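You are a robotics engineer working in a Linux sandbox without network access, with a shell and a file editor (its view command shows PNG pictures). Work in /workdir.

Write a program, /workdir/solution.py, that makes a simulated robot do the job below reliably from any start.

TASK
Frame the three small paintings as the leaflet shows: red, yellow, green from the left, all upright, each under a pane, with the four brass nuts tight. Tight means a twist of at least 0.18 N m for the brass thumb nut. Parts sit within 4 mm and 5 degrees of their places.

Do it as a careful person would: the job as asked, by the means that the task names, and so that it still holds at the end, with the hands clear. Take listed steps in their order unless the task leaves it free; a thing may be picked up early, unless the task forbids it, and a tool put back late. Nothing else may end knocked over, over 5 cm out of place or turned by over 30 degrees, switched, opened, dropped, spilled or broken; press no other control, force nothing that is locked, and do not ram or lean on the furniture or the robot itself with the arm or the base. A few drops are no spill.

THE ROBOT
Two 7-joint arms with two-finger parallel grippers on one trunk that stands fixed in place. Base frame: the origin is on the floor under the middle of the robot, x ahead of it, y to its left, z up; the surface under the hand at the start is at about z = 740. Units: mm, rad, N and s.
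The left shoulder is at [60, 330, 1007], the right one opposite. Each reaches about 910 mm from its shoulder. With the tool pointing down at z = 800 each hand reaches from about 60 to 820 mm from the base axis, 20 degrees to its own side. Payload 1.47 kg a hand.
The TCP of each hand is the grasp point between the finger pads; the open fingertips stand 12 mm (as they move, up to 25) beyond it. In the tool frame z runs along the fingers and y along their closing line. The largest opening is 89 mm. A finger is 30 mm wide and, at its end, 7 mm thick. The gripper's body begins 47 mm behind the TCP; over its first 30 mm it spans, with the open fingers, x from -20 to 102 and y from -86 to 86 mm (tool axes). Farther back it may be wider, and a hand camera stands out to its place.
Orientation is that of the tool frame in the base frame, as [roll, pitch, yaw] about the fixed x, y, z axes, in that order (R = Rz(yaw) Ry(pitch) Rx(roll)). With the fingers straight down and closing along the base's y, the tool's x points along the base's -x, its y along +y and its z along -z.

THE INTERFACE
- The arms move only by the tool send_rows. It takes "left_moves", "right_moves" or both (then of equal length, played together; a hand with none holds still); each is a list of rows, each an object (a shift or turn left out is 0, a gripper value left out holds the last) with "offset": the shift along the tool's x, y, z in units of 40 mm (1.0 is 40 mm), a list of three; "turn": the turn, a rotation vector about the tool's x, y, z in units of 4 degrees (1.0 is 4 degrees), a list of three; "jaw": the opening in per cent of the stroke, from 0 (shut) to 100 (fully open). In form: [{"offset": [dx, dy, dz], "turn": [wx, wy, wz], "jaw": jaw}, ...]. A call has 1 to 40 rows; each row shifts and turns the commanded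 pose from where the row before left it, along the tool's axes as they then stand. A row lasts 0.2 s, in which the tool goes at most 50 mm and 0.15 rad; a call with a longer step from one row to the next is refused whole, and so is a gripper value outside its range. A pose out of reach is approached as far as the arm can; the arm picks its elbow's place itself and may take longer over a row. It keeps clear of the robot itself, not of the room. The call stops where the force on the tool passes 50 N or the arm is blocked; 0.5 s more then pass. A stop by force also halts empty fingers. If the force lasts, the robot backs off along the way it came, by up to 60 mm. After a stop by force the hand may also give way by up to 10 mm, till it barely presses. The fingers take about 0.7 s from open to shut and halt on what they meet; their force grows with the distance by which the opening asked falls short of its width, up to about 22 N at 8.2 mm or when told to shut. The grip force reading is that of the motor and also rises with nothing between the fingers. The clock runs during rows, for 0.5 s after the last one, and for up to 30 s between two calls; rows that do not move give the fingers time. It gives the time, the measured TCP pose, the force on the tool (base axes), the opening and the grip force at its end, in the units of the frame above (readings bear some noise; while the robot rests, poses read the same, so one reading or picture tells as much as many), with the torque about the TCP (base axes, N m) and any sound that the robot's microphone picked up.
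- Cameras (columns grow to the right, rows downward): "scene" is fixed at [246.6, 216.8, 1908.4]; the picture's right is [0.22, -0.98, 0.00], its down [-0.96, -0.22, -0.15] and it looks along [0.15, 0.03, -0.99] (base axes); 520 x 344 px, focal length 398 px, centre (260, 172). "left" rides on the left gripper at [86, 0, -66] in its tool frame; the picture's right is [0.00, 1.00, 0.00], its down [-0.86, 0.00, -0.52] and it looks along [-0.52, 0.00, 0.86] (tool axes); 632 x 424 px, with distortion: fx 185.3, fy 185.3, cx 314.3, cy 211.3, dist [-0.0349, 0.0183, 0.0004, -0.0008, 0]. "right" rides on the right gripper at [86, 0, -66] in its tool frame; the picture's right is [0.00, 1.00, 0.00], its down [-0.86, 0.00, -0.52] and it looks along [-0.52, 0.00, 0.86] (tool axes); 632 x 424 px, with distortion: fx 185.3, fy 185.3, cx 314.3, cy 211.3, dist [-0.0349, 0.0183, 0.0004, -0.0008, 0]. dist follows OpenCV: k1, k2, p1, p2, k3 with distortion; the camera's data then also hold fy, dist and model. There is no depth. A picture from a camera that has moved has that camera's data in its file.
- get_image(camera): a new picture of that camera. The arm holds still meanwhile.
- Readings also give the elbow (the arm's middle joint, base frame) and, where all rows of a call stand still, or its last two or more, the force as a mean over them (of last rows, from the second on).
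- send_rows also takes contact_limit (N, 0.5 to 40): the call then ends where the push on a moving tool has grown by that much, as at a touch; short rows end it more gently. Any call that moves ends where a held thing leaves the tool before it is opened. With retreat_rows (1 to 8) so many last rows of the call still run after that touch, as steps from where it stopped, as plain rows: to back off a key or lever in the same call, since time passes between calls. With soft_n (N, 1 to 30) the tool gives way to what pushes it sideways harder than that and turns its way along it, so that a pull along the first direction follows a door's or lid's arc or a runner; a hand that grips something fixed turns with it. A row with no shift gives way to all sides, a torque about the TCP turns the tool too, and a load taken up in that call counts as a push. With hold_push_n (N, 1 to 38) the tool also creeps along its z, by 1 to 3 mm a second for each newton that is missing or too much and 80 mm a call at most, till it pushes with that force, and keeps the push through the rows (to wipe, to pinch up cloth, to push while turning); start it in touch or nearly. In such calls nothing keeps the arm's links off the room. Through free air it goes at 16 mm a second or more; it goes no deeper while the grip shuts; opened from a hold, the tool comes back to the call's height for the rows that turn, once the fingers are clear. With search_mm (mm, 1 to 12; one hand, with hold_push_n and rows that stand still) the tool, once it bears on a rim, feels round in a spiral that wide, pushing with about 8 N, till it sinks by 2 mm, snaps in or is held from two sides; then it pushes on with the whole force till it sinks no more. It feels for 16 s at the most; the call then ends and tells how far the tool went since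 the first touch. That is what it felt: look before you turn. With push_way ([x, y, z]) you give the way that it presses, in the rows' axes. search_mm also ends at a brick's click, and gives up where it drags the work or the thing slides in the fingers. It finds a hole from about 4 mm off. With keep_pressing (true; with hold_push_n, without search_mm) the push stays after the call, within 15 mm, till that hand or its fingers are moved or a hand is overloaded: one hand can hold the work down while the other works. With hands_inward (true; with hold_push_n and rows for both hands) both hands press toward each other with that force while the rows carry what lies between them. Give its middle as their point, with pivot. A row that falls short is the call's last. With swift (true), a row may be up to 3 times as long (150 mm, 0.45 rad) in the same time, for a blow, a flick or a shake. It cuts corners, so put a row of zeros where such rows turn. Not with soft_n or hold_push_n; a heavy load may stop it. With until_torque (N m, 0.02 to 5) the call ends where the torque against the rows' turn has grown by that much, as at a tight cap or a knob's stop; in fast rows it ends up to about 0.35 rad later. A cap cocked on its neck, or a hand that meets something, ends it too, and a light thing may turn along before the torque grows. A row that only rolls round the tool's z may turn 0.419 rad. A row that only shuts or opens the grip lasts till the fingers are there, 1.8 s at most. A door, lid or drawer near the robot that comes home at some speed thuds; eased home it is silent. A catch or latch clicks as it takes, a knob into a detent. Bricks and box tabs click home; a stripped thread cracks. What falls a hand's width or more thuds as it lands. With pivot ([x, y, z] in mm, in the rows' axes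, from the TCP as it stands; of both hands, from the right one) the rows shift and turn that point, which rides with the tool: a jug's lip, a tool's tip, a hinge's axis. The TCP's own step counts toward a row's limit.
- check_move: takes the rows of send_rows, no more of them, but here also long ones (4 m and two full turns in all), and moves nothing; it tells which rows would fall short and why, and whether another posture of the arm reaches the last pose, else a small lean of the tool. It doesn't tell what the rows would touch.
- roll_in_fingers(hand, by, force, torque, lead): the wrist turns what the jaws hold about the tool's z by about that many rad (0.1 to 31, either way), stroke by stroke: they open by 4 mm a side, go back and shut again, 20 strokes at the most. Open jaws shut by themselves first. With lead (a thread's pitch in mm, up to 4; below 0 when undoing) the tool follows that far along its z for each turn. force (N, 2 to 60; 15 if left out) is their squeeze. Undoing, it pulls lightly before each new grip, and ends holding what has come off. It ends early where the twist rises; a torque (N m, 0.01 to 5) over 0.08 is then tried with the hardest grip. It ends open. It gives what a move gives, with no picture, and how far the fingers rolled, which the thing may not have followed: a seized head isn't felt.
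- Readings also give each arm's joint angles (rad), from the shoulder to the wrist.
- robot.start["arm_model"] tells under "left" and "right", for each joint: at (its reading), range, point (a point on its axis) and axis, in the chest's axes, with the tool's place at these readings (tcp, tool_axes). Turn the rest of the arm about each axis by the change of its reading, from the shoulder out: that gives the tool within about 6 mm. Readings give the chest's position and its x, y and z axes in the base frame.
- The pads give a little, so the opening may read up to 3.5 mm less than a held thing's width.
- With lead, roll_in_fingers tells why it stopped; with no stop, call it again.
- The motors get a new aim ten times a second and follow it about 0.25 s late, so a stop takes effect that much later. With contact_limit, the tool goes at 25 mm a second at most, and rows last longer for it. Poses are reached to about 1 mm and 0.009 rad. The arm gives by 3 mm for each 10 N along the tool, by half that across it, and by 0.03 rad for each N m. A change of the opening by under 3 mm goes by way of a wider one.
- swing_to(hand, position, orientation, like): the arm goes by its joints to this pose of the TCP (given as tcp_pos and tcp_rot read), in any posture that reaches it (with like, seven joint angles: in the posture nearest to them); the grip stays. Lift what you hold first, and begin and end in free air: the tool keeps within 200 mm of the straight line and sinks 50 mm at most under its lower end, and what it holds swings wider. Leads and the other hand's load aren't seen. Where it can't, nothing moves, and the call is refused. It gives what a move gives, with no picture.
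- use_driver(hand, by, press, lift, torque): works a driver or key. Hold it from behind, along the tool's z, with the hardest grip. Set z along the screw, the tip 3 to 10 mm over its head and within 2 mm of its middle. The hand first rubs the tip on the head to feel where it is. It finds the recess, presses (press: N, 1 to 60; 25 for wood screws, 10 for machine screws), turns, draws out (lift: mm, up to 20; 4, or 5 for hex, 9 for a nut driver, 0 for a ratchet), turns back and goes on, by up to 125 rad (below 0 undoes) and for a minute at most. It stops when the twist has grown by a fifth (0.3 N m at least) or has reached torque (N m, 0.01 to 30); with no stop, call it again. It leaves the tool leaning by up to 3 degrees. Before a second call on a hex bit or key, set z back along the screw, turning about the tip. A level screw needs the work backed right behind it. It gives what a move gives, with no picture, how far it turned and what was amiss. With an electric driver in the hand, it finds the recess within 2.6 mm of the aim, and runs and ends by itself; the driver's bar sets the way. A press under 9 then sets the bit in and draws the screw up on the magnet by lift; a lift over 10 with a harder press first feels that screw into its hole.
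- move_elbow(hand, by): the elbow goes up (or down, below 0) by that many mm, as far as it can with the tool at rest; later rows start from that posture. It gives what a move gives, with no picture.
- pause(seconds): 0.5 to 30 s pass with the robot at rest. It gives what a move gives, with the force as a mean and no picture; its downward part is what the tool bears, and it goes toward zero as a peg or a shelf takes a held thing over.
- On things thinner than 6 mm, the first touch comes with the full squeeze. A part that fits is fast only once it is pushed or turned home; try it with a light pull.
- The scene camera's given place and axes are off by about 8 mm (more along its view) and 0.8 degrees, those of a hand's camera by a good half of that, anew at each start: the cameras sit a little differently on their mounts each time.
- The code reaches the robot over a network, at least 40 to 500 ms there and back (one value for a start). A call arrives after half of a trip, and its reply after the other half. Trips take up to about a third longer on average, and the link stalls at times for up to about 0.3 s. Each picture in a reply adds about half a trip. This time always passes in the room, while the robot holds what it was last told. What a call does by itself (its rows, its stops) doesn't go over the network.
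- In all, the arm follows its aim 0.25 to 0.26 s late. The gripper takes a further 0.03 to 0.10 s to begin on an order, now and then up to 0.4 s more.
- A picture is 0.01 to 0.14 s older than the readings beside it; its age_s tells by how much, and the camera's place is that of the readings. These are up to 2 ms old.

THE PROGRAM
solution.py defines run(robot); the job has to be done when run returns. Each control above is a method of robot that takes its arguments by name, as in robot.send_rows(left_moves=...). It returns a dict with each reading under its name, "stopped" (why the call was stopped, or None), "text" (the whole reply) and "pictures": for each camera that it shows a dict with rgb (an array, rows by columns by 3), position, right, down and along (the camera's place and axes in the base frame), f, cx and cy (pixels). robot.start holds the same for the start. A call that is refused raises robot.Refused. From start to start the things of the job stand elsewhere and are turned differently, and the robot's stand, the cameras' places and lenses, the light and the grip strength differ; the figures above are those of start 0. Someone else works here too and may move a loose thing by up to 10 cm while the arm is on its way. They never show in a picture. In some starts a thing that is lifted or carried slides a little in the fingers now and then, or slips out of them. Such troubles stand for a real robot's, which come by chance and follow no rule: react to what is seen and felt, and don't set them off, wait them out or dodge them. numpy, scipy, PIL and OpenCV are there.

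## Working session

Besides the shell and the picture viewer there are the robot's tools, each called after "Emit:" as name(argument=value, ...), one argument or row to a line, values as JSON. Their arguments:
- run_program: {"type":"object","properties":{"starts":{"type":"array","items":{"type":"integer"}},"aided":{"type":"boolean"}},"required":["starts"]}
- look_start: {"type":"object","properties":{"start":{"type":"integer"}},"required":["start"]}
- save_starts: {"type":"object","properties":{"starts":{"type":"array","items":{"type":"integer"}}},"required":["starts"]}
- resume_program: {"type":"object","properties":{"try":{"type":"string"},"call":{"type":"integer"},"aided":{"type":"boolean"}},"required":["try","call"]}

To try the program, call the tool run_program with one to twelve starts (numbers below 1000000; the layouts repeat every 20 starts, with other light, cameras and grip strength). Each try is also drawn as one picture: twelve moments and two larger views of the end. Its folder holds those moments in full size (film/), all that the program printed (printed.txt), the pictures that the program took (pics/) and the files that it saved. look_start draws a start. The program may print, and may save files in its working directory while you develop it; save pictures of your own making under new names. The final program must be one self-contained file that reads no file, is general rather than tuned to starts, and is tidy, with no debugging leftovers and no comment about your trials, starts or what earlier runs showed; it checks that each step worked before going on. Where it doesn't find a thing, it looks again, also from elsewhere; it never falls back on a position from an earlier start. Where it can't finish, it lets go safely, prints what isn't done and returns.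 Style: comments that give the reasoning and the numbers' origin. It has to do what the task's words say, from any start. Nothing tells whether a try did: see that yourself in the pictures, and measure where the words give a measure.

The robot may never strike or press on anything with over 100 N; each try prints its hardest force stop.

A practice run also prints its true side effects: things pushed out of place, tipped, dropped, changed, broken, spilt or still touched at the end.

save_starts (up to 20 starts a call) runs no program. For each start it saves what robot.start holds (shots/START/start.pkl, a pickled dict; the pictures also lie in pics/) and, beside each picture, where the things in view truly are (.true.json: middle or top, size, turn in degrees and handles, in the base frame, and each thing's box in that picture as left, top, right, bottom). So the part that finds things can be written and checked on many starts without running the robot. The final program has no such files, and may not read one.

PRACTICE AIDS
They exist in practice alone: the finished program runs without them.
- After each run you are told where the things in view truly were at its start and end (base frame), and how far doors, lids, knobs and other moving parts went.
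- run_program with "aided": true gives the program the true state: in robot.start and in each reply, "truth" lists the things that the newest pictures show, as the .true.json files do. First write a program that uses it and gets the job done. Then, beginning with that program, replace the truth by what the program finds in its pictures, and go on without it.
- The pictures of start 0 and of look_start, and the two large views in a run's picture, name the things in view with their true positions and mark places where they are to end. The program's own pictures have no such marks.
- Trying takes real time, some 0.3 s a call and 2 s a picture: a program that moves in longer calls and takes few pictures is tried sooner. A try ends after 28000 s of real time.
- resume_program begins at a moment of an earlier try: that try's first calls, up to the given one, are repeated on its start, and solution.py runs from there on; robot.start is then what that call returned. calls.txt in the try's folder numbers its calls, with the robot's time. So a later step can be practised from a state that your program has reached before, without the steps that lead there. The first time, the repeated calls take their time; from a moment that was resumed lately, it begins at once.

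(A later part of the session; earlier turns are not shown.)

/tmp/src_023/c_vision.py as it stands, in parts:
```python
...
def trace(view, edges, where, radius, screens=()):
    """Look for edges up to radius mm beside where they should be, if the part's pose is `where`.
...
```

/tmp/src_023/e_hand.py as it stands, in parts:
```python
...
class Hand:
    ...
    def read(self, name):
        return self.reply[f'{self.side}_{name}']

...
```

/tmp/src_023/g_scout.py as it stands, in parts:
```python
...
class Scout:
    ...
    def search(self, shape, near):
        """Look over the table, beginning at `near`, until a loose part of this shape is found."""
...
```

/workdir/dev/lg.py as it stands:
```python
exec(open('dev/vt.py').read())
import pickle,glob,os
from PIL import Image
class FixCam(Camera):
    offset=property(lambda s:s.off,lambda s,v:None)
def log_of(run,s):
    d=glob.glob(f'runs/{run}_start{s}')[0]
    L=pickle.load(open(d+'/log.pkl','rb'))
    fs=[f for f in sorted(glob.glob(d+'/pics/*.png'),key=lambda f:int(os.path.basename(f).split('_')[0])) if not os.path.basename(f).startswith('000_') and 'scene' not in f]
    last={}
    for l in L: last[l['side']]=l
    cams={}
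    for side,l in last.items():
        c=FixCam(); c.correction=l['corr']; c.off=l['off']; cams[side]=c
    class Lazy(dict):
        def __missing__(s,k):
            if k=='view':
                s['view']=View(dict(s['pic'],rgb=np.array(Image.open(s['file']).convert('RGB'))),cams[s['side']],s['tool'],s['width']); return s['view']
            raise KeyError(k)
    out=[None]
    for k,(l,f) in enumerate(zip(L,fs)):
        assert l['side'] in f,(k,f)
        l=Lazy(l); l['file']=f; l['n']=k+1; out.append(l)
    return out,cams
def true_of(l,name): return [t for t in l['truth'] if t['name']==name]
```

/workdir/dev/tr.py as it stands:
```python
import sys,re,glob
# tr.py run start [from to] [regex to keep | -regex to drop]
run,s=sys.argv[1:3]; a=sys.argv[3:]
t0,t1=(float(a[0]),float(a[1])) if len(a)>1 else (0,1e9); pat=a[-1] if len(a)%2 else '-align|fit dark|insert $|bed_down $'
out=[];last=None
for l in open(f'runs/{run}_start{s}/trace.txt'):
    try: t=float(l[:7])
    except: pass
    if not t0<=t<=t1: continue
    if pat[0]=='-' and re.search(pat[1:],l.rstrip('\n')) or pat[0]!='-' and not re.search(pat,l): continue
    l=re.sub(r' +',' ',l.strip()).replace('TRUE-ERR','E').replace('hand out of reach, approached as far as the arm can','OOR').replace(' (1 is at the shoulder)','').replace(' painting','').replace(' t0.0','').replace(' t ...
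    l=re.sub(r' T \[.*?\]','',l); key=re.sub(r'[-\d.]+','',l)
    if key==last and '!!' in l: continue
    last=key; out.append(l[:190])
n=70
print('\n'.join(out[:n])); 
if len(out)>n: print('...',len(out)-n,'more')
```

```bash
cd /workdir && python dev/tr.py 023 38 370 500 | cut -c1-260 | head -70; grep -n "439.2" runs/023_start38/trace.txt | cut -c1-600; cat dev/hook.py | head -150
```

```text
374.4 measure* # [33, 34] (604.1 -41.3 755.9 y89.5 t21.6) sup 0.95 n 116 E [ 0.1 -0. 0.7] yaw -0.5 tilt 22
374.4 measure* # [33, 34] (604.2 -84.7 729.4 y89.1 t40.9) sup 0.72 n 84 E [ 0.2 -44. -26.1] yaw -0.9 tilt 22
374.4 measure* # [33, 34] (608.0 8.1 770.5 y89.4 t11.3) sup 0.51 n 50 E [ 4. 49.7 15.5] yaw -0.6 tilt 22
374.4 measure* # [33, 34] (586.1 56.7 750.4 y-86.2 t49.0) sup 0.26 n 29 E [-19.4 98.9 -5.3] yaw 3.8 tilt 22
394.1 measure* # [33, 34, 35, 36] (604.1 -41.4 755.7 y-90.6 t21.5) sup 0.97 n 240 E [ 0.1 -0.1 0.5] yaw -0.6 tilt 22
394.1 measure* # [33, 34, 35, 36] (607.6 7.9 770.2 y89.4 t11.3) sup 0.47 n 92 E [ 3.6 49.5 15.1] yaw -0.6 tilt 22
394.1 measure* # [33, 34, 35, 36] (616.1 -75.4 723.4 y89.1 t65.6) sup 0.66 n 150 E [ 12.1 -35.2 -32.8] yaw -0.9 tilt 22
394.1 measure* # [33, 34, 35, 36] (604.1 -41.4 755.7 y89.4 t21.5) sup 0.97 n 240 E [ 0.1 -0.1 0.5] yaw -0.6 tilt 22
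394.1 pick left cost 4.1 grip (0.0 -20.0 22.8 y-90.0) goal (571.8 208.8 760.1 y-90.6) seat j 52
426.4 fit teal # [37] sup 1.00 n 72 moved [ 0.03 -0.02 -0.14] [-0.17 0.15 -0.05]
431.0 feel -> left 1.8 of 6.6 tips 744.6 part F [-1.1, -0.4, 2.7]
432.1 jaw -> 57: w 57.6 f 1 tips 744.9 F [-1.4, -2.5, 3.4]
439.2 !! left stopped in row 1 (left hand): the force on the tool passed its limit at 50 N (the readings are from after the stop); the commanded pose is now the measured one [] [0.757, 1.112
439.2 jaw -> 0: w 0.1 f 20 tips 756.8 F [-0.1, 1.8, 1.7]
440.7 jaw -> 66: w 65.9 f 0 tips 748.6 F [0.1, 0.7, -0.3]
441.8 TROUBLE the fingers got no hold on the pane
441.8 fill ===== pane [ 0. 0. 20.]
441.8 inspect right pane (604.0 -41.4 755.5 y-90.6 t21.7)
454.2 measure* # [38, 39] (607.5 -39.9 755.1 y88.7 t21.3) sup 1.00 n 115 E [-0.5 0.4 -1. ] yaw -0.3 tilt 22
454.2 measure* # [38, 39] (550.1 -44.6 723.3 y-98.7 t56.6) sup 0.62 n 50 E [-59.5 -4. -33.6] yaw -7.7 tilt 22
454.2 measure* # [38, 39] (601.4 -90.5 748.6 y87.9 t5.2) sup 0.56 n 29 E [ -6.5 -49.3 -7.4] yaw -1.1 tilt 22
454.2 measure* # [38, 39] (607.5 -39.9 755.2 y-91.3 t21.3) sup 1.00 n 115 E [-0.5 0.4 -1. ] yaw -0.3 tilt 22
454.2 pick right cost 11.6 grip (0.0 10.0 22.8 y90.0) goal (570.9 126.8 760.1 y89.4) seat j 52
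476.9 fit teal # [40] sup 1.00 n 73 moved [ 0.51 -0.08 -0. ] [ 0.46 -0.27 -0.17]
481.7 feel -> left 2.1 of 6.1 tips 744.9 part F [1.3, -1.2, 0.2] stop
482.6 jaw -> 61: w 60.8 f 0 tips 744.9 F [-0.3, -0.4, 0.1]
483.7 TROUBLE the fingers got no hold on the pane
483.7 fill ===== pane [ 0. 0. 20.]
483.7 inspect right pane (607.6 -39.4 755.3 y88.6 t21.5)
494.9 untwist right [-0.016, 0.41, 0.569, 1.81, -0.258, 0.993, -0.883]
498.1 measure* # [41, 42] (607.5 -40.0 756.0 y89.1 t21.9) sup 0.99 n 123 E [-0.6 0.2 -0.1] yaw 0.1 tilt 22
498.1 measure* # [41, 42] (598.5 -74.1 723.2 y-0.6 t65.1) sup 0.89 n 115 E [ -9.6 -34.9 -33.9] yaw -89.6 tilt 22
498.1 measure* # [41, 42] (606.6 7.3 761.9 y87.4 t14.6) sup 0.62 n 47 E [-1.2 47.8 5.8] yaw -1.6 tilt 22
498.1 measure* # [41, 42] (607.5 -40.0 756.0 y89.1 t21.9) sup 0.99 n 123 E [-0.6 0.2 -0.1] yaw 0.1 tilt 22
498.1 pick left cost 12.9 grip (3.5 0.0 12.7 y0.0 t21.9) goal (432.0 16.0 748.7 y90.0 t1.9) RELAY j 76.0
130: 439.2       !! left stopped in row 1 (left hand): the force on the tool passed its limit at 50 N (the readings are from after the stop); the commanded pose is now the measured one [] [0.757, 1.112, -0.065, 0.85, -0.237, 1.44, 0.778] (586.2 -48.8 782.7 y179.7 t22.2)
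131: 439.2     jaw -> 0: w 0.1 f 20 tips 756.8 F [-0.1, 1.8, 1.7]


# ======================= development hook (not part of the final program) =======================
import pickle, time, traceback, sys, functools
np.set_printoptions(precision=2, suppress=True, linewidth=220)
LOG = []; TRUTH = {}; STATE = dict(job=None, depth=0, stack=[], troubles=0); LIMIT = 3000; TROUBLES = 6
NAMES = {'frame back': FRAME, 'window mount': MOUNT, 'acrylic pane': PANE, 'brass thumb nut': NUT, 'short frame rail': SHORT_RAIL,
         'long frame rail': LONG_RAIL, **{p.name: p for p in PAINTINGS}}
OUT = []
def say(*a):
    job = STATE['job']; t = max(h.reply['clock'] for h in job.hands) if job else 0
    OUT.append('%6.1f ' % t + '  ' * len(STATE['stack']) + ' '.join(str(x) for x in a))
def P(w): return '(%.1f %.1f %.1f y%.1f t%.1f)' % (*w[:3, 3], yaw_of(w), lean_of(w))
def vs(shape, w):
    ts = [t for t in (LOG[-1]['truth'] or []) if NAMES.get(t['name']) is shape] if LOG else []
    if not ts: return ''
    c = apply(w, (25 if shape is FRAME else shape.size[2] / 2) * UP); t = min(ts, key=lambda t: np.linalg.norm(c - t['centre']))
    m = 360 if shape in PAINTINGS else 180
    return 'TRUE-ERR %s yaw %.1f tilt %d' % ((c - t['centre']).round(1), 0 if shape is NUT else (yaw_of(w) - t['yaw'] + m / 2) % m - m / 2, t['tilt'])
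def safely(f, *a):
    try: return f(*a)
    except Exception as e: return 'HOOK ERROR %r' % e
def wrap(cls, name, before=None, after=None):
    f = getattr(cls, name)
    @functools.wraps(f)
    def g(self, *a, **k):
        if before: say(name, safely(before, self, *a))
        STATE['stack'].append(name)
        try: r = f(self, *a, **k)
        except Trouble as e:
            if not hasattr(e, 'told'): e.told = say('TROUBLE', e); STATE['troubles'] += 1
            raise
        finally: STATE['stack'].pop()
        if after:
            m = safely(after, self, r, *a)
            if m is not None: say(name, '->', m)
        return r
    setattr(cls, name, g)
def _view(self):
    if self.reply['clock'] > LIMIT or STATE['troubles'] > TROUBLES: raise KeyboardInterrupt('dev limit')
    r = self.robot.get_image(camera=self.side); pic = r['pictures'][self.side]
    v = View(pic, self.camera, self.tool(), self.read('width')); job = STATE['job']
    LOG.append(dict(side=self.side, pic={k: x for k, x in pic.items() if k != 'rgb'}, tool=self.tool(), width=self.read('width'), truth=r.get('truth'),
                    stack=list(STATE['stack']), corr=self.camera.correction.copy(), off=self.camera.offset, frame=job.room.frame,
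                    held=(self.part.shape.name, self.held.copy()) if self.part else None, filled=[(s.shape.name, s.pose) for s in job.room.filled],
                    loose=[(p.shape.name, p.pose) for p in job.room.loose], astray=[p.astray for p in job.room.loose], leaflet=job.room.leaflet))
    v.number = len(LOG)
    return v
Hand.view = _view
_refine = refine
def refine(fits, views, radii=(6, 4, 2.5, 1.5, 1.0), camera=None):
    f = _refine(fits, views, radii, camera)
    if STATE['stack'] and STATE['stack'][-1] in ('pick', 'track_frame', 'locate_frame'):
        d = inverse(f.start) @ f.pose
        say('fit', f.edges[0].material, '#', [v.number for v in views], 'sup %.2f n %d' % (f.support, f.count), 'moved', d[:3, 3], turn_of(d), ' '.join('%d/%d' % (g.count, g.seen) for g in fits[1:]))
    return f
_measure = measure
def measure(part, views, guess, screens):
    f = _measure(part, views, guess, screens); say('measure' + '*' * part.astray + ' #', [v.number for v in views], P(f.pose), 'sup %.2f n %d' % (f.support, f.count), vs(part.shape, f.pose)); return f
_mh = measure_held
def measure_held(shape, view, held, screens):
    f = _mh(shape, view, held, screens); d = inverse(view.tool) @ f.pose @ inverse(held)
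    say('held #', view.number, 'sup %.2f n %d' % (f.support, f.count), 'moved', (inverse(view.tool) @ f.pose)[:3, 3] - held[:3, 3], turn_of(d)); return f
_send = Hand.send
def send(self, rows, **o):
    try: return _send(self, rows, **o)
    finally:
        j = self.read('joint angles'); st = self.reply['stopped']
        extra = [l for l in self.reply['text'].split('\n') if any(w in l for w in ('sound', 'hear', 'leant', 'short'))]
        if (st and 'as much as was asked' not in st) or extra or abs(j[6]) > 2.85 and self.reply['clock'] > 15: say('!!', self.side, st, extra, j, P(self.tool() @ DOWN))
Hand.send = send
_align = Hand.align
def align(self, goal, points, *a, **k):
    t = self.reply['clock']; _align(self, goal, points, *a, **k); e = inverse(goal) @ self.tool()
    say('align %.1fs' % (self.reply['clock'] - t), 'miss %.2f' % np.linalg.norm(apply(goal, points) - apply(self.tool(), points), axis=1).max(), e[:3, 3], turn_of(e))
Hand.align = align
wrap(Hand, 'feel', after=lambda s, r, way, force: 'left %.1f of %.1f tips %.1f part %s F %s T %s %s' % (r, np.linalg.norm(way), s.tips(), (s.tool() @ s.held)[:3, 3].round(1) if s.part else '', s.read('wrist_force'), s.read('torque'), 'stop' if s.reply['stopped'] else ''))
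wrap(Hand, 'jaw', after=lambda s, r, w: '%.0f: w %.1f f %.0f tips %.1f F %s' % (w, s.read('width'), s.read('gripper_force'), s.tips(), s.read('wrist_force')))
wrap(Job, 'calibrate', lambda s, h, b: h.side, lambda s, r, h, b: '%s %s %s %s' % (h.camera.correction[:3, 3], turn_of(h.camera.correction), P(s.room.frame), vs(FRAME, s.room.frame)))
wrap(Job, 'feel_height', None, lambda s, r, h, v: '%s %s %s' % (h.camera.correction[:3, 3], P(s.room.frame), vs(FRAME, s.room.frame)))
wrap(Job, 'survey', None, lambda s, r: 'leaflet %s ' % P(s.room.leaflet) + ' '.join(p.shape.name[:5] + P(p.pose) for p in s.room.loose))
wrap(Job, 'track_frame', None, lambda s, r, *a, **k: '%s %s %s' % (r, P(s.room.frame), vs(FRAME, s.room.frame)))
wrap(Hand, 'untwist', lambda s: '%s %s' % (s.side, s.read('joint angles')), lambda s, r: s.read('joint angles')[2] if s.twist() > 8 else None)
wrap(Job, 'search_frame', lambda s, h: h.side)
wrap(Job, 'locate_frame', lambda s, h: h.side)
wrap(Job, 'inspect', lambda s, h, p, *a: '%s %s %s' % (h.side, p.shape.name, P(p.pose)), lambda s, r, *a: None if r else 'NOT FOUND')
wrap(Job, 'search', lambda s, sh, near: sh.name)
wrap(Job, 'fill', lambda s, p, seat: '===== %s %s' % (p.shape.name, seat.pose[:3, 3]))
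wrap(Job, 'pick', lambda s, p, m: '%s cost %.1f grip %s goal %s %s j %s' % (m.hand.side, m.cost, P(m.grip.tool @ DOWN), P(m.goal), 'seat' if m.seat else 'RELAY', m.grip.width))
wrap(Job, 'set_down', lambda s, h, w: P(w), lambda s, r, h, w: h.read('joint angles') if lean_of(w) > 10 else None)
wrap(Job, 'sight', None, lambda s, r, h, placed: '%s %s elbow %s' % (P(h.tool() @ h.held), vs(h.part.shape, h.tool() @ h.held), h.read('elbow')))
wrap(Job, 'insert', lambda s, *a: '')
wrap(Job, 'touch', None, lambda s, r, *a: '%.1f' % r)
wrap(Job, 'squeeze', lambda s, seat, axis: axis)
wrap(Job, 'catch_thread', None, lambda s, r, *a: r)
wrap(Job, 'bed_down', None, lambda s, r, *a: None if r else 'NOT DOWN')
wrap(Job, 'tighten', lambda s, *a: '')
wrap(Job, 'reach_for_stud', lambda s, seat, h: '===== again %s' % seat.pose[:3, 3])
wrap(Room, 'frame_shift', None, lambda s, r: '%s blocking %s' % (r[0], [p.shape.name for p in r[2]]))
_run = run
_init = Job.__init__
def __init(self, robot): _init(self, robot); STATE['job'] = self
Job.__init__ = __init
class Spy:
    def __init__(s, r): s.r = r
    def __getattr__(s, n): return getattr(s.r, n)
    def roll_in_fingers(s, **k):
        r = s.r.roll_in_fingers(**k); h = k['hand']
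        say('roll', k['by'], r['stopped'], r.get('fingers rolled'), r.get('strokes'), r[h + '_tcp_pos'], r[h + '_joint angles'][6], r[h + '_width'],
            [l for l in r['text'].split('\n') if not l.startswith(('left_', 'right_', 'chest', 'clock', 'stopped', 'fingers', 'strokes', 'truth'))][:6])
        return r
def run(robot):
    t0 = time.time()
    try: _run(Spy(robot))
    except BaseException: say(traceback.format_exc()); print(traceback.format_exc()[-300:])
    finally:
        say('END real %.0f s' % (time.time() - t0)); print(OUT[-1])
        open('trace.txt', 'w').write('\n'.join(OUT) + '\n'); pickle.dump(LOG, open('log.pkl', 'wb'))
```

```bash
cd /workdir && sed -n 120,134p runs/023_start38/trace.txt | cut -c1-330; grep -n "fell short\|OOR" runs/023_start31/trace.txt | head -5 | cut -c1-330; python dev/tr.py 023 31 395 470 | cut -c1-200 | head -30; cat dev/off.py; ls runs/023_start38/pics | sed -n 30,42p
```

```text
 394.1     measure* # [33, 34, 35, 36] (604.1 -41.4 755.7 y-90.6 t21.5) sup 0.97 n 240 TRUE-ERR [ 0.1 -0.1  0.5] yaw -0.6 tilt 22
 394.1     measure* # [33, 34, 35, 36] (607.6 7.9 770.2 y89.4 t11.3) sup 0.47 n 92 TRUE-ERR [ 3.6 49.5 15.1] yaw -0.6 tilt 22
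 394.1     measure* # [33, 34, 35, 36] (616.1 -75.4 723.4 y89.1 t65.6) sup 0.66 n 150 TRUE-ERR [ 12.1 -35.2 -32.8] yaw -0.9 tilt 22
 394.1     measure* # [33, 34, 35, 36] (604.1 -41.4 755.7 y89.4 t21.5) sup 0.97 n 240 TRUE-ERR [ 0.1 -0.1  0.5] yaw -0.6 tilt 22
 394.1   pick left cost 4.1 grip (0.0 -20.0 22.8 y-90.0 t0.0) goal (571.8 208.8 760.1 y-90.6 t0.0) seat j 52
 426.4     fit teal # [37] sup 1.00 n 72 moved [ 0.03 -0.02 -0.14] [-0.17  0.15 -0.05] 
 429.3     align 2.9s miss 1.12 [-0.59  0.33 -0.36] [ 0.39 -0.29  0.05]
 431.0     feel -> left 1.8 of 6.6 tips 744.6 part  F [-1.1, -0.4, 2.7] T [-0.07, 0.01, -0.02] 
 432.1     jaw -> 57: w 57.6 f 1 tips 744.9 F [-1.4, -2.5, 3.4]
 437.7     align 5.6s miss 2.21 [-0.    0.02 -1.92] [-0.18  0.19  0.17]
 439.2       !! left stopped in row 1 (left hand): the force on the tool passed its limit at 50 N (the readings are from after the stop); the commanded pose is now the measured one [] [0.757, 1.112, -0.065, 0.85, -0.237, 1.44, 0.778] (586.2 -48.8 782.7 y179.7 t22.2)
 439.2     jaw -> 0: w 0.1 f 20 tips 756.8 F [-0.1, 1.8, 1.7]
 440.7     jaw -> 66: w 65.9 f 0 tips 748.6 F [0.1, 0.7, -0.3]
 441.8     TROUBLE the fingers got no hold on the pane
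 441.8 fill ===== pane [ 0.  0. 20.]
121: 464.4       TROUBLE the right hand fell short of where it was sent
125: 468.6   TROUBLE the right hand fell short of where it was sent
128: 470.0   TROUBLE the right hand fell short of where it was sent
131: 471.3   TROUBLE the right hand fell short of where it was sent
134: 472.7   TROUBLE the right hand fell short of where it was sent
405.0 inspect right green (142.7 -98.6 748.0 y-90.0)
412.4 untwist right [0.876, -1.157, 0.421, 3.016, 0.405, 1.271, 0.93]
415.5 measure* # [47, 48] (152.0 -92.6 754.2 y-2.1 t40.3) sup 0.18 n 26 E [ -88.4 -319.5 753.5] yaw -165.1 tilt 180
415.5 inspect -> NOT FOUND
415.5 inspect right green (142.7 -54.6 748.0 y-90.0)
423.9 measure* # [49, 50] (151.4 -50.5 746.5 y-4.2 t48.6) sup 0.15 n 21 E [ -89. -277.6 745.5] yaw -167.2 tilt 180
423.9 inspect -> NOT FOUND
423.9 inspect right green (142.7 -10.6 748.0 y-90.0)
432.4 measure* # [51, 52] (148.9 -6.6 736.6 y-0.7 t63.5) sup 0.12 n 18 E [ -91.4 -234.2 734.9] yaw -163.7 tilt 180
432.4 inspect -> NOT FOUND
432.4 inspect right green (100.0 -150.0 748.0 y-90.0)
441.6 measure* # [53, 54] (100.0 -150.0 748.0 y-90.0) sup 0.00 n 0 E [-141. -375. 748.] yaw 107.0 tilt 180
441.6 inspect -> NOT FOUND
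441.6 inspect right green (100.0 -106.0 748.0 y-90.0)
449.8 measure* # [55, 56] (100.0 -106.0 748.0 y-90.0) sup 0.00 n 0 E [-141. -331. 748.] yaw 107.0 tilt 180
449.8 inspect -> NOT FOUND
449.8 inspect right green (100.0 -62.0 748.0 y-90.0)
457.8 measure* # [57, 58] (100.0 -62.0 748.0 y-90.0) sup 0.00 n 0 E [-141. -287. 748.] yaw 107.0 tilt 180
457.8 inspect -> NOT FOUND
457.8 inspect left green (100.0 40.0 748.0 y-90.0)
464.4 !! right None ["right OOR: row 4 (row 4: the arm would meet the robot's body; short by 19.0 mm and 0.0 rad)"] [1.407, -1.826, -0.6, 3.131, -0.599, 1.833, 1.401] (149.9 -248.0 879.6 y18
464.4 TROUBLE the right hand fell short of where it was sent
464.4 search green
466.0 untwist right [1.311, -1.738, -0.487, 3.119, -0.489, 1.761, 1.3]
468.6 !! right None ["right OOR: row 1 (row 1: the arm would meet the robot's body; short by 17.0 mm and 0.0 rad)"] [0.637, -1.625, -0.072, 3.14, -0.068, 1.628, 0.641] (159.8 -266.7 893.1 y1
468.6 TROUBLE the right hand fell short of where it was sent
468.6 search green
470.0 !! right None ["right OOR: row 1 (row 1: the arm would meet the robot's body; short by 42.0 mm and 0.0 rad)"] [0.639, -1.621, -0.068, 3.138, -0.068, 1.628, 0.642] (159.8 -266.7 893.1 y
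470.0 TROUBLE the right hand fell short of where it was sent
470.0 search green
# offline replay of inspect on logged picture pairs
exec(open('dev/lg.py').read())
class R0:
    start={'chest position':[0,0,1007]}
ALL=[s for step in STEPS for s in step]; BY={s.name:s for s in SH.values()}
def job_of(L,cams):
    j=Job(R0()); j.map_table([L[n]['view'] for n in (1,2,3,4)]); return j
def state(j,l):
    r=j.room; r.frame,r.leaflet=l['frame'],l['leaflet']
    r.filled=[s for s in ALL if any(n==s.shape.name and np.allclose(p,s.pose) for n,p in l['filled'])]
    r.loose=[Part(BY[n],p,a) for (n,p),a in zip(l['loose'],l.get('astray',[False]*99))]
def err(shape,w,l):
    ts=[t for t in l['truth'] if SH.get(t['name']) is shape]
    if not ts: return 'no truth'
    c=(w@shape.middle)[:3,3]; t=min(ts,key=lambda t:np.linalg.norm(c-t['centre']))
    return 'E %s yaw %.1f lean %.0f/%d z %d'%((c-t['centre']).round(1),0 if shape is NUT else (yaw_of(w)-t['yaw']+90)%180-90,lean_of(w),t['tilt'],t['centre'][2])
def replay(j,L,n,shape,near,drop=60,more=()):
    state(j,L[n]); r=j.room; V=[L[k]['view'] for k in (n,n+1,*more)]
    r.loose=[p for p in r.loose if p.shape is not shape or apart(p.pose,near)>drop]
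    part=Part(shape,near); part.falls_from(near); t0=time.time()
    g=[(s,w) for s,w in j.guesses(part,V,part.pose[:3,3],shape.size.max()/2+130) if s>.25][:3]
    out=[]
    for s,w in g+[(0,part.pose)]:
        f=j.recognise(part,V,w)
        out.append(f)
        if f and shape in PAINTINGS: print('    share %.2f'%colour_share(shape,f.pose,V))
        print('    guess %.2f %s'%(s,w[:2,3].round()),'->', 'None' if f is None else 'sup %.2f n %d merit %.2f %s'%(f.support,f.count,f.merit(),err(shape,f.pose,L[n])))
    print('   %.1f s'%(time.time()-t0)); return out,V
044_right.png
048_left.json
048_left.png
053_left.json
053_left.png
057_left.json
057_left.png
069_left.json
069_left.png
093_right.json
093_right.png
095_right.json
095_right.png
```

```bash
cd /workdir && cat src/d_search.py; sed -n 1,194p src/b_shapes.py | grep -n "PLATE_HOLDS\|class Shape\|PANE\b\|likely\|least" 
```

```text
# ---------------------------------------------------------------------------
# Searching: colour maps, laid out as seen from above, and matched with stencils
# ---------------------------------------------------------------------------

def colour_maps(view):
    """For each material, how much each pixel looks like it (0 to 1).

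    Colours are log ratios to the green table's, which takes out the light and the camera's cast.
    """
    logs = log_colour(cv2.GaussianBlur(view.image, (0, 0), 0.6))
    colour = np.dstack([logs[..., 1], logs[..., 0] - logs[..., 1], logs[..., 2] - logs[..., 1]])
    light, red, blue = colour.transpose(2, 0, 1)
    table = (abs((red + blue) / 2 + 0.185) < 0.115) & (abs(red - blue) < 0.45) & (light > -1.15) & (view.free > 0)
    if table.sum() > 4000 or view.camera.table is None:
        view.camera.table = np.median(colour[table] if table.any() else colour.reshape(-1, 3), 0)
    light, red, blue = (colour - view.camera.table).astype(np.float32).transpose(2, 0, 1)
    grey, warm = (red + blue) / 2, red - blue
    lines = cv2.morphologyEx(-red, cv2.MORPH_TOPHAT, np.ones((11, 11), np.uint8))
    return {
        'table': ramp(abs(grey), 0.07, 0.035) * ramp(abs(warm), 0.2, 0.12) * ramp(light, -0.9, -0.7),
        'dark': ramp(light, -0.15, -0.4) * ramp(grey, 0.04, 0.08) * ramp(warm, 0.25, 0.12),
        'ivory': ramp(light, -0.05, 0.15) * ramp(grey, 0.02, 0.05) * ramp(warm, 0.3, 0.2),
        'wood': ramp(red, 0.2, 0.3) * ramp(red, 0.75, 0.6) * ramp(blue, -0.45, -0.3) * ramp(light, 0.3, 0.1),
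        'brass': ramp(blue, -0.3, -0.55) * ramp(red, 0.08, 0.18),
        'red': ramp(red, 0.45, 0.62) * ramp(light, -1.1, -0.9),
        'yellow': ramp(blue, -0.4, -0.7) * ramp(red, 0.0, 0.1) * ramp(red, 0.6, 0.45),
        'green': ramp(red, 0.0, -0.12) * ramp(blue, -0.15, -0.35),
        'teal': ramp(lines, 0.015, 0.06) * ramp(blue, -0.25, -0.1) * ramp(red, 0.25, 0.15),
    }


class Sheet:
    """A piece of a level plane, in square cells, and where the views show them.

    Left out is what a view shows in front of the leaflet, beyond the rim of the table, or where it
    shows one of the known things (each given by its corners).
    """

    def __init__(self, views, low, high, height, step, leaflet=None, rim=None, known=()):
        self.views, self.step, self.low, self.height = views, step, np.array(low[:2], float), height
        xs, ys = (np.arange(low[i], high[i], step) for i in (0, 1))
        self.points = np.stack(np.broadcast_arrays(xs[:, None], ys[None], height), -1).astype(float)
        self.pixels, self.weights = [view.project(self.points) for view in views], []
        for view in views:
            eye = view.eye()[:3, 3]
            seen = view.sees(self.points)
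            if leaflet is not None:
                hidden = rays_hit(relative(leaflet, eye), relative(leaflet, self.points.reshape(-1, 3)), [LEAFLET], 1)
                seen &= ~hidden.reshape(seen.shape)
            if rim is not None:
                seen &= self.shadow(eye, np.c_[rim, np.full(len(rim), TABLE)])
            for points in known:
                seen &= ~self.shadow(eye, points)
            # The nearest, steepest view counts most.
            self.weights.append(seen * ((eye[2] - height) / np.linalg.norm(self.points - eye, axis=2)) ** 8)

    def shadow(self, eye, points):
        """The cells that are in line with a convex thing, seen from the eye."""
        return self.polygon(eye + (points - eye) * (eye[2] - self.height) / (eye[2] - points[:, 2:]))

    def layers(self, colour):
        return [sample(view.maps()[colour], pixels) * (weight > 0)
                for view, pixels, weight in zip(self.views, self.pixels, self.weights)]

    def blend(self, colour):
        total = sum(layer * weight for layer, weight in zip(self.layers(colour), self.weights))
        return (total / np.maximum(sum(self.weights), 1e-12)).astype(np.float32)

    def cells(self, points):
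        """Points as OpenCV wants them for drawing on a layer."""
        return ((np.asarray(points)[:, :2] - self.low) / self.step)[:, ::-1].round().astype(np.int32)

    def at(self, layer, point):
        return layer[tuple(np.clip(self.cells([point])[0, ::-1], 0, np.array(layer.shape) - 1))]

    def polygon(self, points):
        mask = np.zeros(self.points.shape[:2], np.uint8)
        return cv2.fillConvexPoly(mask, cv2.convexHull(self.cells(points)), 1) > 0

    def match(self, layers, stencil, size, yaws):
        """For each cell the best score of the stencil centred there, and the yaw it had.

        The score is a layer's mean on the stencil's plus side less that on its minus side. The best
        layer counts in full, and a second one that agrees with it adds a little.
        """
        count = int(size / self.step) + 1
        x, y = np.mgrid[-count:count + 1, -count:count + 1] * self.step
        best, best_yaw = np.full(layers[0].shape, -np.inf), np.zeros(layers[0].shape)
        for yaw in yaws:
            c, s = np.cos(np.radians(yaw)), np.sin(np.radians(yaw))
            kernel = stencil(c * x + s * y, c * y - s * x)
            plus, minus = np.maximum(kernel, 0), np.maximum(-kernel, 0)
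            kernel = (plus / plus.sum() - minus / max(minus.sum(), 1)).astype(np.float32)
            scores = np.sort([cv2.filter2D(layer.astype(np.float32), -1, kernel, borderType=cv2.BORDER_CONSTANT)
                              for layer in layers], 0)
            score = scores[-1] + 0.3 * np.maximum(scores[-2:-1], 0).sum(0)
            best_yaw[score > best] = yaw
            best = np.maximum(best, score)
        return best, best_yaw


def candidates(shape, sheet, count):
    """The likeliest level poses of a shape on the sheet, best first, with their scores."""
    reach = np.hypot(*shape.size[:2]) / 2
    # Yaws so close that the corners are at most 2.5 mm, or a fortieth of the length, off.
    yaws = [0] if shape is NUT else np.arange(-90, 90, np.degrees(max(4, reach / 20) / reach))
    # Glare hides a nut or a pane's sides in some views, and the thin lines of two views do not coincide.
    layers = sheet.layers(shape.colour) if shape in (NUT, PANE) else [sheet.blend(shape.colour)]
    score, yaw = sheet.match(layers, shape.stencil, reach + 24, yaws)
    for _ in range(count):
        cell = np.unravel_index(score.argmax(), score.shape)
        where = pose(sheet.points[cell] - shape.size[2] * UP, yaw[cell])
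        yield score[cell], where
        score[sheet.polygon(corners(where, shape.solid * (1.6, 1.6, 1)))] = -np.inf


def find_leaflet(views, frame):
    """The leaflet's pose, from its foot: paper behind a line, the table before it and beside it."""
    far = corners(frame, FRAME.solid)[:, 0].max()
    sheet = Sheet(views, (far - 100, -450), (far + 350, 800), TABLE + 4, 2.0)
    paper = sheet.blend('ivory') - sheet.blend('table') - sheet.blend('dark') / 2

    def foot(x, y):
        return (1.0 * within(x - 8, y, 14, 416) - within(x + 8, y, 14, 416)
                - 4.0 * within(x - 6, abs(y) - 232, 12, 24))

    score, yaw = sheet.match([paper], foot, 250, np.arange(-20, 20.1, 1.0))
    score[sheet.points[..., 0] < far - 30] = -np.inf
    cell = np.unravel_index(score.argmax(), score.shape)
    return pose(sheet.points[cell], yaw[cell]) @ pose(tilt=(0, LEAFLET_LEAN, 0))


def bare_table(sheet):
    """Where some view sees the table itself; specks and scribbles on it are passed over."""
    bare = (np.max(sheet.layers('table'), 0) > 0.5).astype(np.uint8)
    for operation, size in ((cv2.MORPH_OPEN, 2), (cv2.MORPH_CLOSE, 5), (cv2.MORPH_OPEN, 5)):
        bare = cv2.morphologyEx(bare, operation, np.ones((size, size), np.uint8))
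    return bare
19:# at least higher on the material than on what may lie behind it. Brass is yellow, or glares white.
80:class Shape:
105:        self.likely, self.least = {'wood': (0.6, 0.6), 'teal': (0.48, 0.55)}.get(colour, (0.3, 0.45))
145:PLATE_HOLDS = [(0, y, 90, 52) for y in (0, -10, 10, -20, 20)] + [(x, 0, 0, 76) for x in (0, -10, 10)]
151:    return Shape(colour + ' painting', (52, 76, 6), [edges], colour, patch(48, 72), (0,), PLATE_HOLDS, 4.2)
158:                 holds=PLATE_HOLDS, depth=4.2)
191:FRAME, MOUNT, PANE, NUT = frame_shape(), mount_shape(), pane_shape(), nut_shape()
```

```bash
cd /workdir && cat dev/mock.py; cat dev/o3.py; cat dev/lg.py; cat dev/ed.py; ls runs | tr '\n' ' '
```

```text
# a kinematic stand-in: no pictures, no physics; catches programming errors and tries the planner
exec(open('dev/lg.py').read())
import time
class Mock:
    class Refused(Exception): pass
    def __init__(s):
        s.T={'left':tool_pose((410,215,1040),0),'right':tool_pose((420,-200,1080),0)}; s.w={'left':88.7,'right':88.7}; s.grip=33; s.start=s.reply(); s.floor=lambda T:0
    def reply(s,stopped=None):
        r={'stopped':stopped,'chest position':[0,0,1007],'clock':0,'text':''}
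        for h in s.T:
            r[h+'_tcp_pos']=s.T[h][:3,3].tolist(); r[h+'_tcp_rot']=Rotation.from_matrix(s.T[h][:3,:3]).as_euler('xyz').tolist(); r[h+'_width']=s.w[h]
            r[h+'_joint angles']=[0]*7
        return r
    def send_rows(s,left_moves=None,right_moves=None,contact_limit=None,hold_push_n=None):
        h='left' if left_moves else 'right'
        for row in left_moves or right_moves:
            o,t=np.array(row.get('offset',(0,0,0)))*40,np.array(row.get('turn',(0,0,0)))*4
            assert np.linalg.norm(o)<=50 and np.linalg.norm(t)<=8.6,(o,t)
            s.T[h]=s.T[h]@pose(o,tilt=t)
            if 'jaw' in row: s.w[h]=max(row['jaw']*.887,s.grip if row['jaw']==0 else 0)
            if contact_limit and s.T[h][2,3]-fingertip(s.w[h])<s.floor(s.w[h]):
                s.T[h][2,3]=s.floor(s.w[h])+fingertip(s.w[h]); return s.reply('touch')
        return s.reply()
    def roll_in_fingers(s,hand,**k): s.w[hand]=38; return s.reply('the twist at the wrist rose to the torque asked for')
class MJ(Job):
    def inspect(s,hand,part,tool=None):
        s.look_from_both_sides(hand,part.shape,part.pose,tool); s.robot.floor=lambda w:0; return True
    def sight(s,hand,placed): 
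        if hand.part.shape is NUT: s.robot.floor=lambda w:740+49+14-10.5
    def locate_frame(s,hand): s.robot.floor=lambda w:0
    def pick(s,part,move):
        print('   pick',part.shape.name,move.hand.side,'%.1f'%move.cost,'lean %.0f'%lean_of(move.grip.tool@DOWN),'w',move.grip.width,'seat' if move.seat else 'RELAY',move.goal[:2,3].round()); s.robot.grip=move.grip.width; Job.pick(s,part,move)
    def touch(s,hand,where,headroom=7):
        s.robot.floor=lambda w:where[2,3]-.3; r=Job.touch(s,hand,where,headroom); s.robot.floor=lambda w:0
        if hand.stretch(hand.tool())>REACH or abs(hand.wrist(hand.tool()))>WRIST_RANGE: print('   TOUCH OUT OF REACH',hand.stretch(hand.tool()),hand.wrist(hand.tool()))
        return r
    def survey(s): pass
    def catch_thread(s,hand): Job.catch_thread(s,hand); return True
Hand.view=lambda s:None
_refine=refine
def refine(fits,views,*a,**k):
    if views[0] is None: fits[0].support=1; return fits[0]
    return _refine(fits,views,*a,**k)
for s in map(int,sys.argv[2:]):
    t0=time.time(); L,cams=log_of(sys.argv[1],s); V=[L[n]['view'] for n in (1,2,3,4)]
    j=MJ(Mock()); j.map_table(V); l=L[14]; r=j.room; r.frame=l['frame']; r.leaflet=l['leaflet']
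    T={(t['name'],tuple(t['centre'])):t for n in (1,2,3,4) for t in L[n]['truth']}.values()
    r.loose=[Part(SH[t['name']],tpose(t)) for t in T if t['name'] in SH and t['name']!='frame back']
    print('==',s,len(r.loose)); j.do(); j.finish(); print(len(r.filled),'filled %.0f s'%(time.time()-t0))
print([ (e.material,len(e.point)) for e in r.landmarks()])
exec(open('dev/off.py').read())
# regression: the ordinary close looks
R={}
for run,s in [a.split('/') for a in sys.argv[1:]]:
    L,cams=log_of(run,s); j=job_of(L,cams); n=10
    while n<len(L)-1:
        a,b=L[n],L[n+1]
        if a['stack'][-1]==b['stack'][-1]=='inspect' and a['side']==b['side'] and 'search' not in a['stack']:
            state(j,a); r=j.room; mid=pose((a['tool'][:3,3]+b['tool'][:3,3])/2); V=[a['view'],b['view']]
            step=next(st for st in STEPS if any(x not in r.filled for x in st))
            ps=[p for p in r.loose if any(p.shape is x.shape for x in step)]
            def aim(p):
                t=tool_pose(p.pose[:3,3],yaw_of(a['tool']@DOWN)); return t@pose((relative(t,corners(p.pose,p.shape.solid))[:,0].max()*.45-45,0,0))
            p=min(ps,key=lambda p:apart(aim(p),mid)); ts=[t for t in a['truth'] if SH.get(t['name']) is p.shape]
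            if ts and apart(aim(p),mid)<50:
                c=(p.pose@p.shape.middle)[:3,3]; t=min(ts,key=lambda t:np.linalg.norm(c-t['centre'])); d=np.linalg.norm(c-t['centre'])
                if d<15:
                    f=j.recognise(p,V,p.pose); e=99 if f is None else np.linalg.norm((f.pose@p.shape.middle)[:3,3]-t['centre'])
                    R.setdefault(p.shape.name.split()[-1],[]).append((f.support,f.count,e) if f else (0,0,99))
                    if e>2: 
                        m=measure(p,V,p.pose,[]); print(s,n,p.shape.name,'start off %.0f'%d,t['centre'],t['tilt'],f and '%.2f %d %s'%(f.support,f.count,err(p.shape,f.pose,a)),'| unscreened %.2f %d'%(m.support,m.count),err(p.shape,m.pose,a))
            n+=1
        n+=1
for k,r in R.items(): r=np.array(r); print(k,len(r),*[np.percentile(r[:,i],[5,25,50,95]) for i in range(3)])
exec(open('dev/vt.py').read())
import pickle,glob,os
from PIL import Image
class FixCam(Camera):
    offset=property(lambda s:s.off,lambda s,v:None)
def log_of(run,s):
    d=glob.glob(f'runs/{run}_start{s}')[0]
    L=pickle.load(open(d+'/log.pkl','rb'))
    fs=[f for f in sorted(glob.glob(d+'/pics/*.png'),key=lambda f:int(os.path.basename(f).split('_')[0])) if not os.path.basename(f).startswith('000_') and 'scene' not in f]
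    last={}
    for l in L: last[l['side']]=l
    cams={}
    for side,l in last.items():
        c=FixCam(); c.correction=l['corr']; c.off=l['off']; cams[side]=c
    class Lazy(dict):
        def __missing__(s,k):
            if k=='view':
                s['view']=View(dict(s['pic'],rgb=np.array(Image.open(s['file']).convert('RGB'))),cams[s['side']],s['tool'],s['width']); return s['view']
            raise KeyError(k)
    out=[None]
    for k,(l,f) in enumerate(zip(L,fs)):
        assert l['side'] in f,(k,f)
        l=Lazy(l); l['file']=f; l['n']=k+1; out.append(l)
    return out,cams
def true_of(l,name): return [t for t in l['truth'] if t['name']==name]
def sub(f,a,b,n=1):
    s=open(f).read(); assert s.count(a)>=1,(f,a); open(f,'w').write(s.replace(a,b) if n==0 else s.replace(a,b,n))
def between(f,a,b,new):
    s=open(f).read(); i=s.index(a); j=s.index(b,i+1) if b else len(s); open(f,'w').write(s[:i]+new+s[j:])
A,B,C,D,E,F,G,H=['src/%s.py'%n for n in 'a_geo b_shapes c_vision d_search e_hand f_room g_scout h_job'.split()]; K='dev/hook.py'
002_start1 003_start0 004_start0 005_start0 006_start0 007_start0 008_start1 008_start10 008_start13 008_start15 008_start16 008_start3 008_start4 008_start7 009_start1 009_start10 009_start19 010_start0 010_start9 011_start0 012_start0 012_start13 012_start3 013_start14 014_start0 014_start18 014_start4 014_start9 015_start18 016_start0 016_start18 016_start4 016_start9 017_start0 017_start1 017_start10 017_start11 017_start13 017_start15 017_start16 017_start18 017_start2 017_start3 017_start4 017_start7 018_start10 018_start11 018_start12 018_start14 018_start17 018_start18 018_start19 018_start3 018_start5 018_start6 018_start8 018_start9 019_start0 019_start12 019_start13 019_start14 019_start15 019_start2 019_start4 019_start5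 019_start6 019_start7 019_start8 019_start9 021_start24 022_start20 022_start21 022_start22 022_start24 022_start25 022_start27 022_start28 022_start32 022_start33 022_start35 022_start36 022_start39 023_start23 023_start25 023_start26 023_start29 023_start30 023_start31 023_start34 023_start35 023_start36 023_start37 023_start38 023_start39 
```

```bash
cd /workdir && python - <<'E'
import glob,re,numpy as np
z=[]
for f in sorted(glob.glob('runs/0[12][0-9]_start*/trace.txt')):
    if f<'runs/018': continue
    L=open(f).read().split('\n')
    for i,l in enumerate(L):
        if re.search(r'jaw -> (57|81):',l) and 'align' in L[i+1]:
            m=re.search(r'miss [\d.]+ \[([^\]]*)\]',L[i+1]); e=[float(x) for x in m.group(1).split()]
            nxt=[x for x in L[i+2:i+6] if 'jaw -> 0' in x]
            w=float(re.search(r'w ([\d.]+)',nxt[0]).group(1)) if nxt else -1
            z.append((e[2],w,f[5:16],l[:7]))
z.sort()
print(len(z)); print(z[:12]); print([x for x in z if x[1]<45])
E
```

```text
312
[(-2.9, 16.3, '022_start32', ' 769.4 '), (-1.92, 0.1, '023_start38', ' 432.1 '), (-0.64, 52.0, '023_start34', ' 451.0 '), (-0.6, 51.9, '023_start29', ' 304.9 '), (-0.57, 51.8, '022_start28', ' 456.7 '), (-0.55, 52.0, '018_start11', ' 222.8 '), (-0.55, 76.1, '022_start27', ' 455.0 '), (-0.53, 52.3, '023_start34', ' 535.6 '), (-0.52, 51.8, '023_start31', ' 165.9 '), (-0.51, 51.8, '018_start14', ' 402.1 '), (-0.51, 51.9, '023_start39', ' 387.1 '), (-0.51, 52.0, '023_start36', ' 388.9 ')]
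[(-2.9, 16.3, '022_start32', ' 769.4 '), (-1.92, 0.1, '023_start38', ' 432.1 '), (-0.16, 0.1, '023_start36', ' 186.0 '), (-0.08, 0.0, '023_start38', ' 827.7 '), (0.05, 0.0, '019_start7/', ' 236.2 '), (0.4, 0.0, '022_start35', '2371.7 ')]
```

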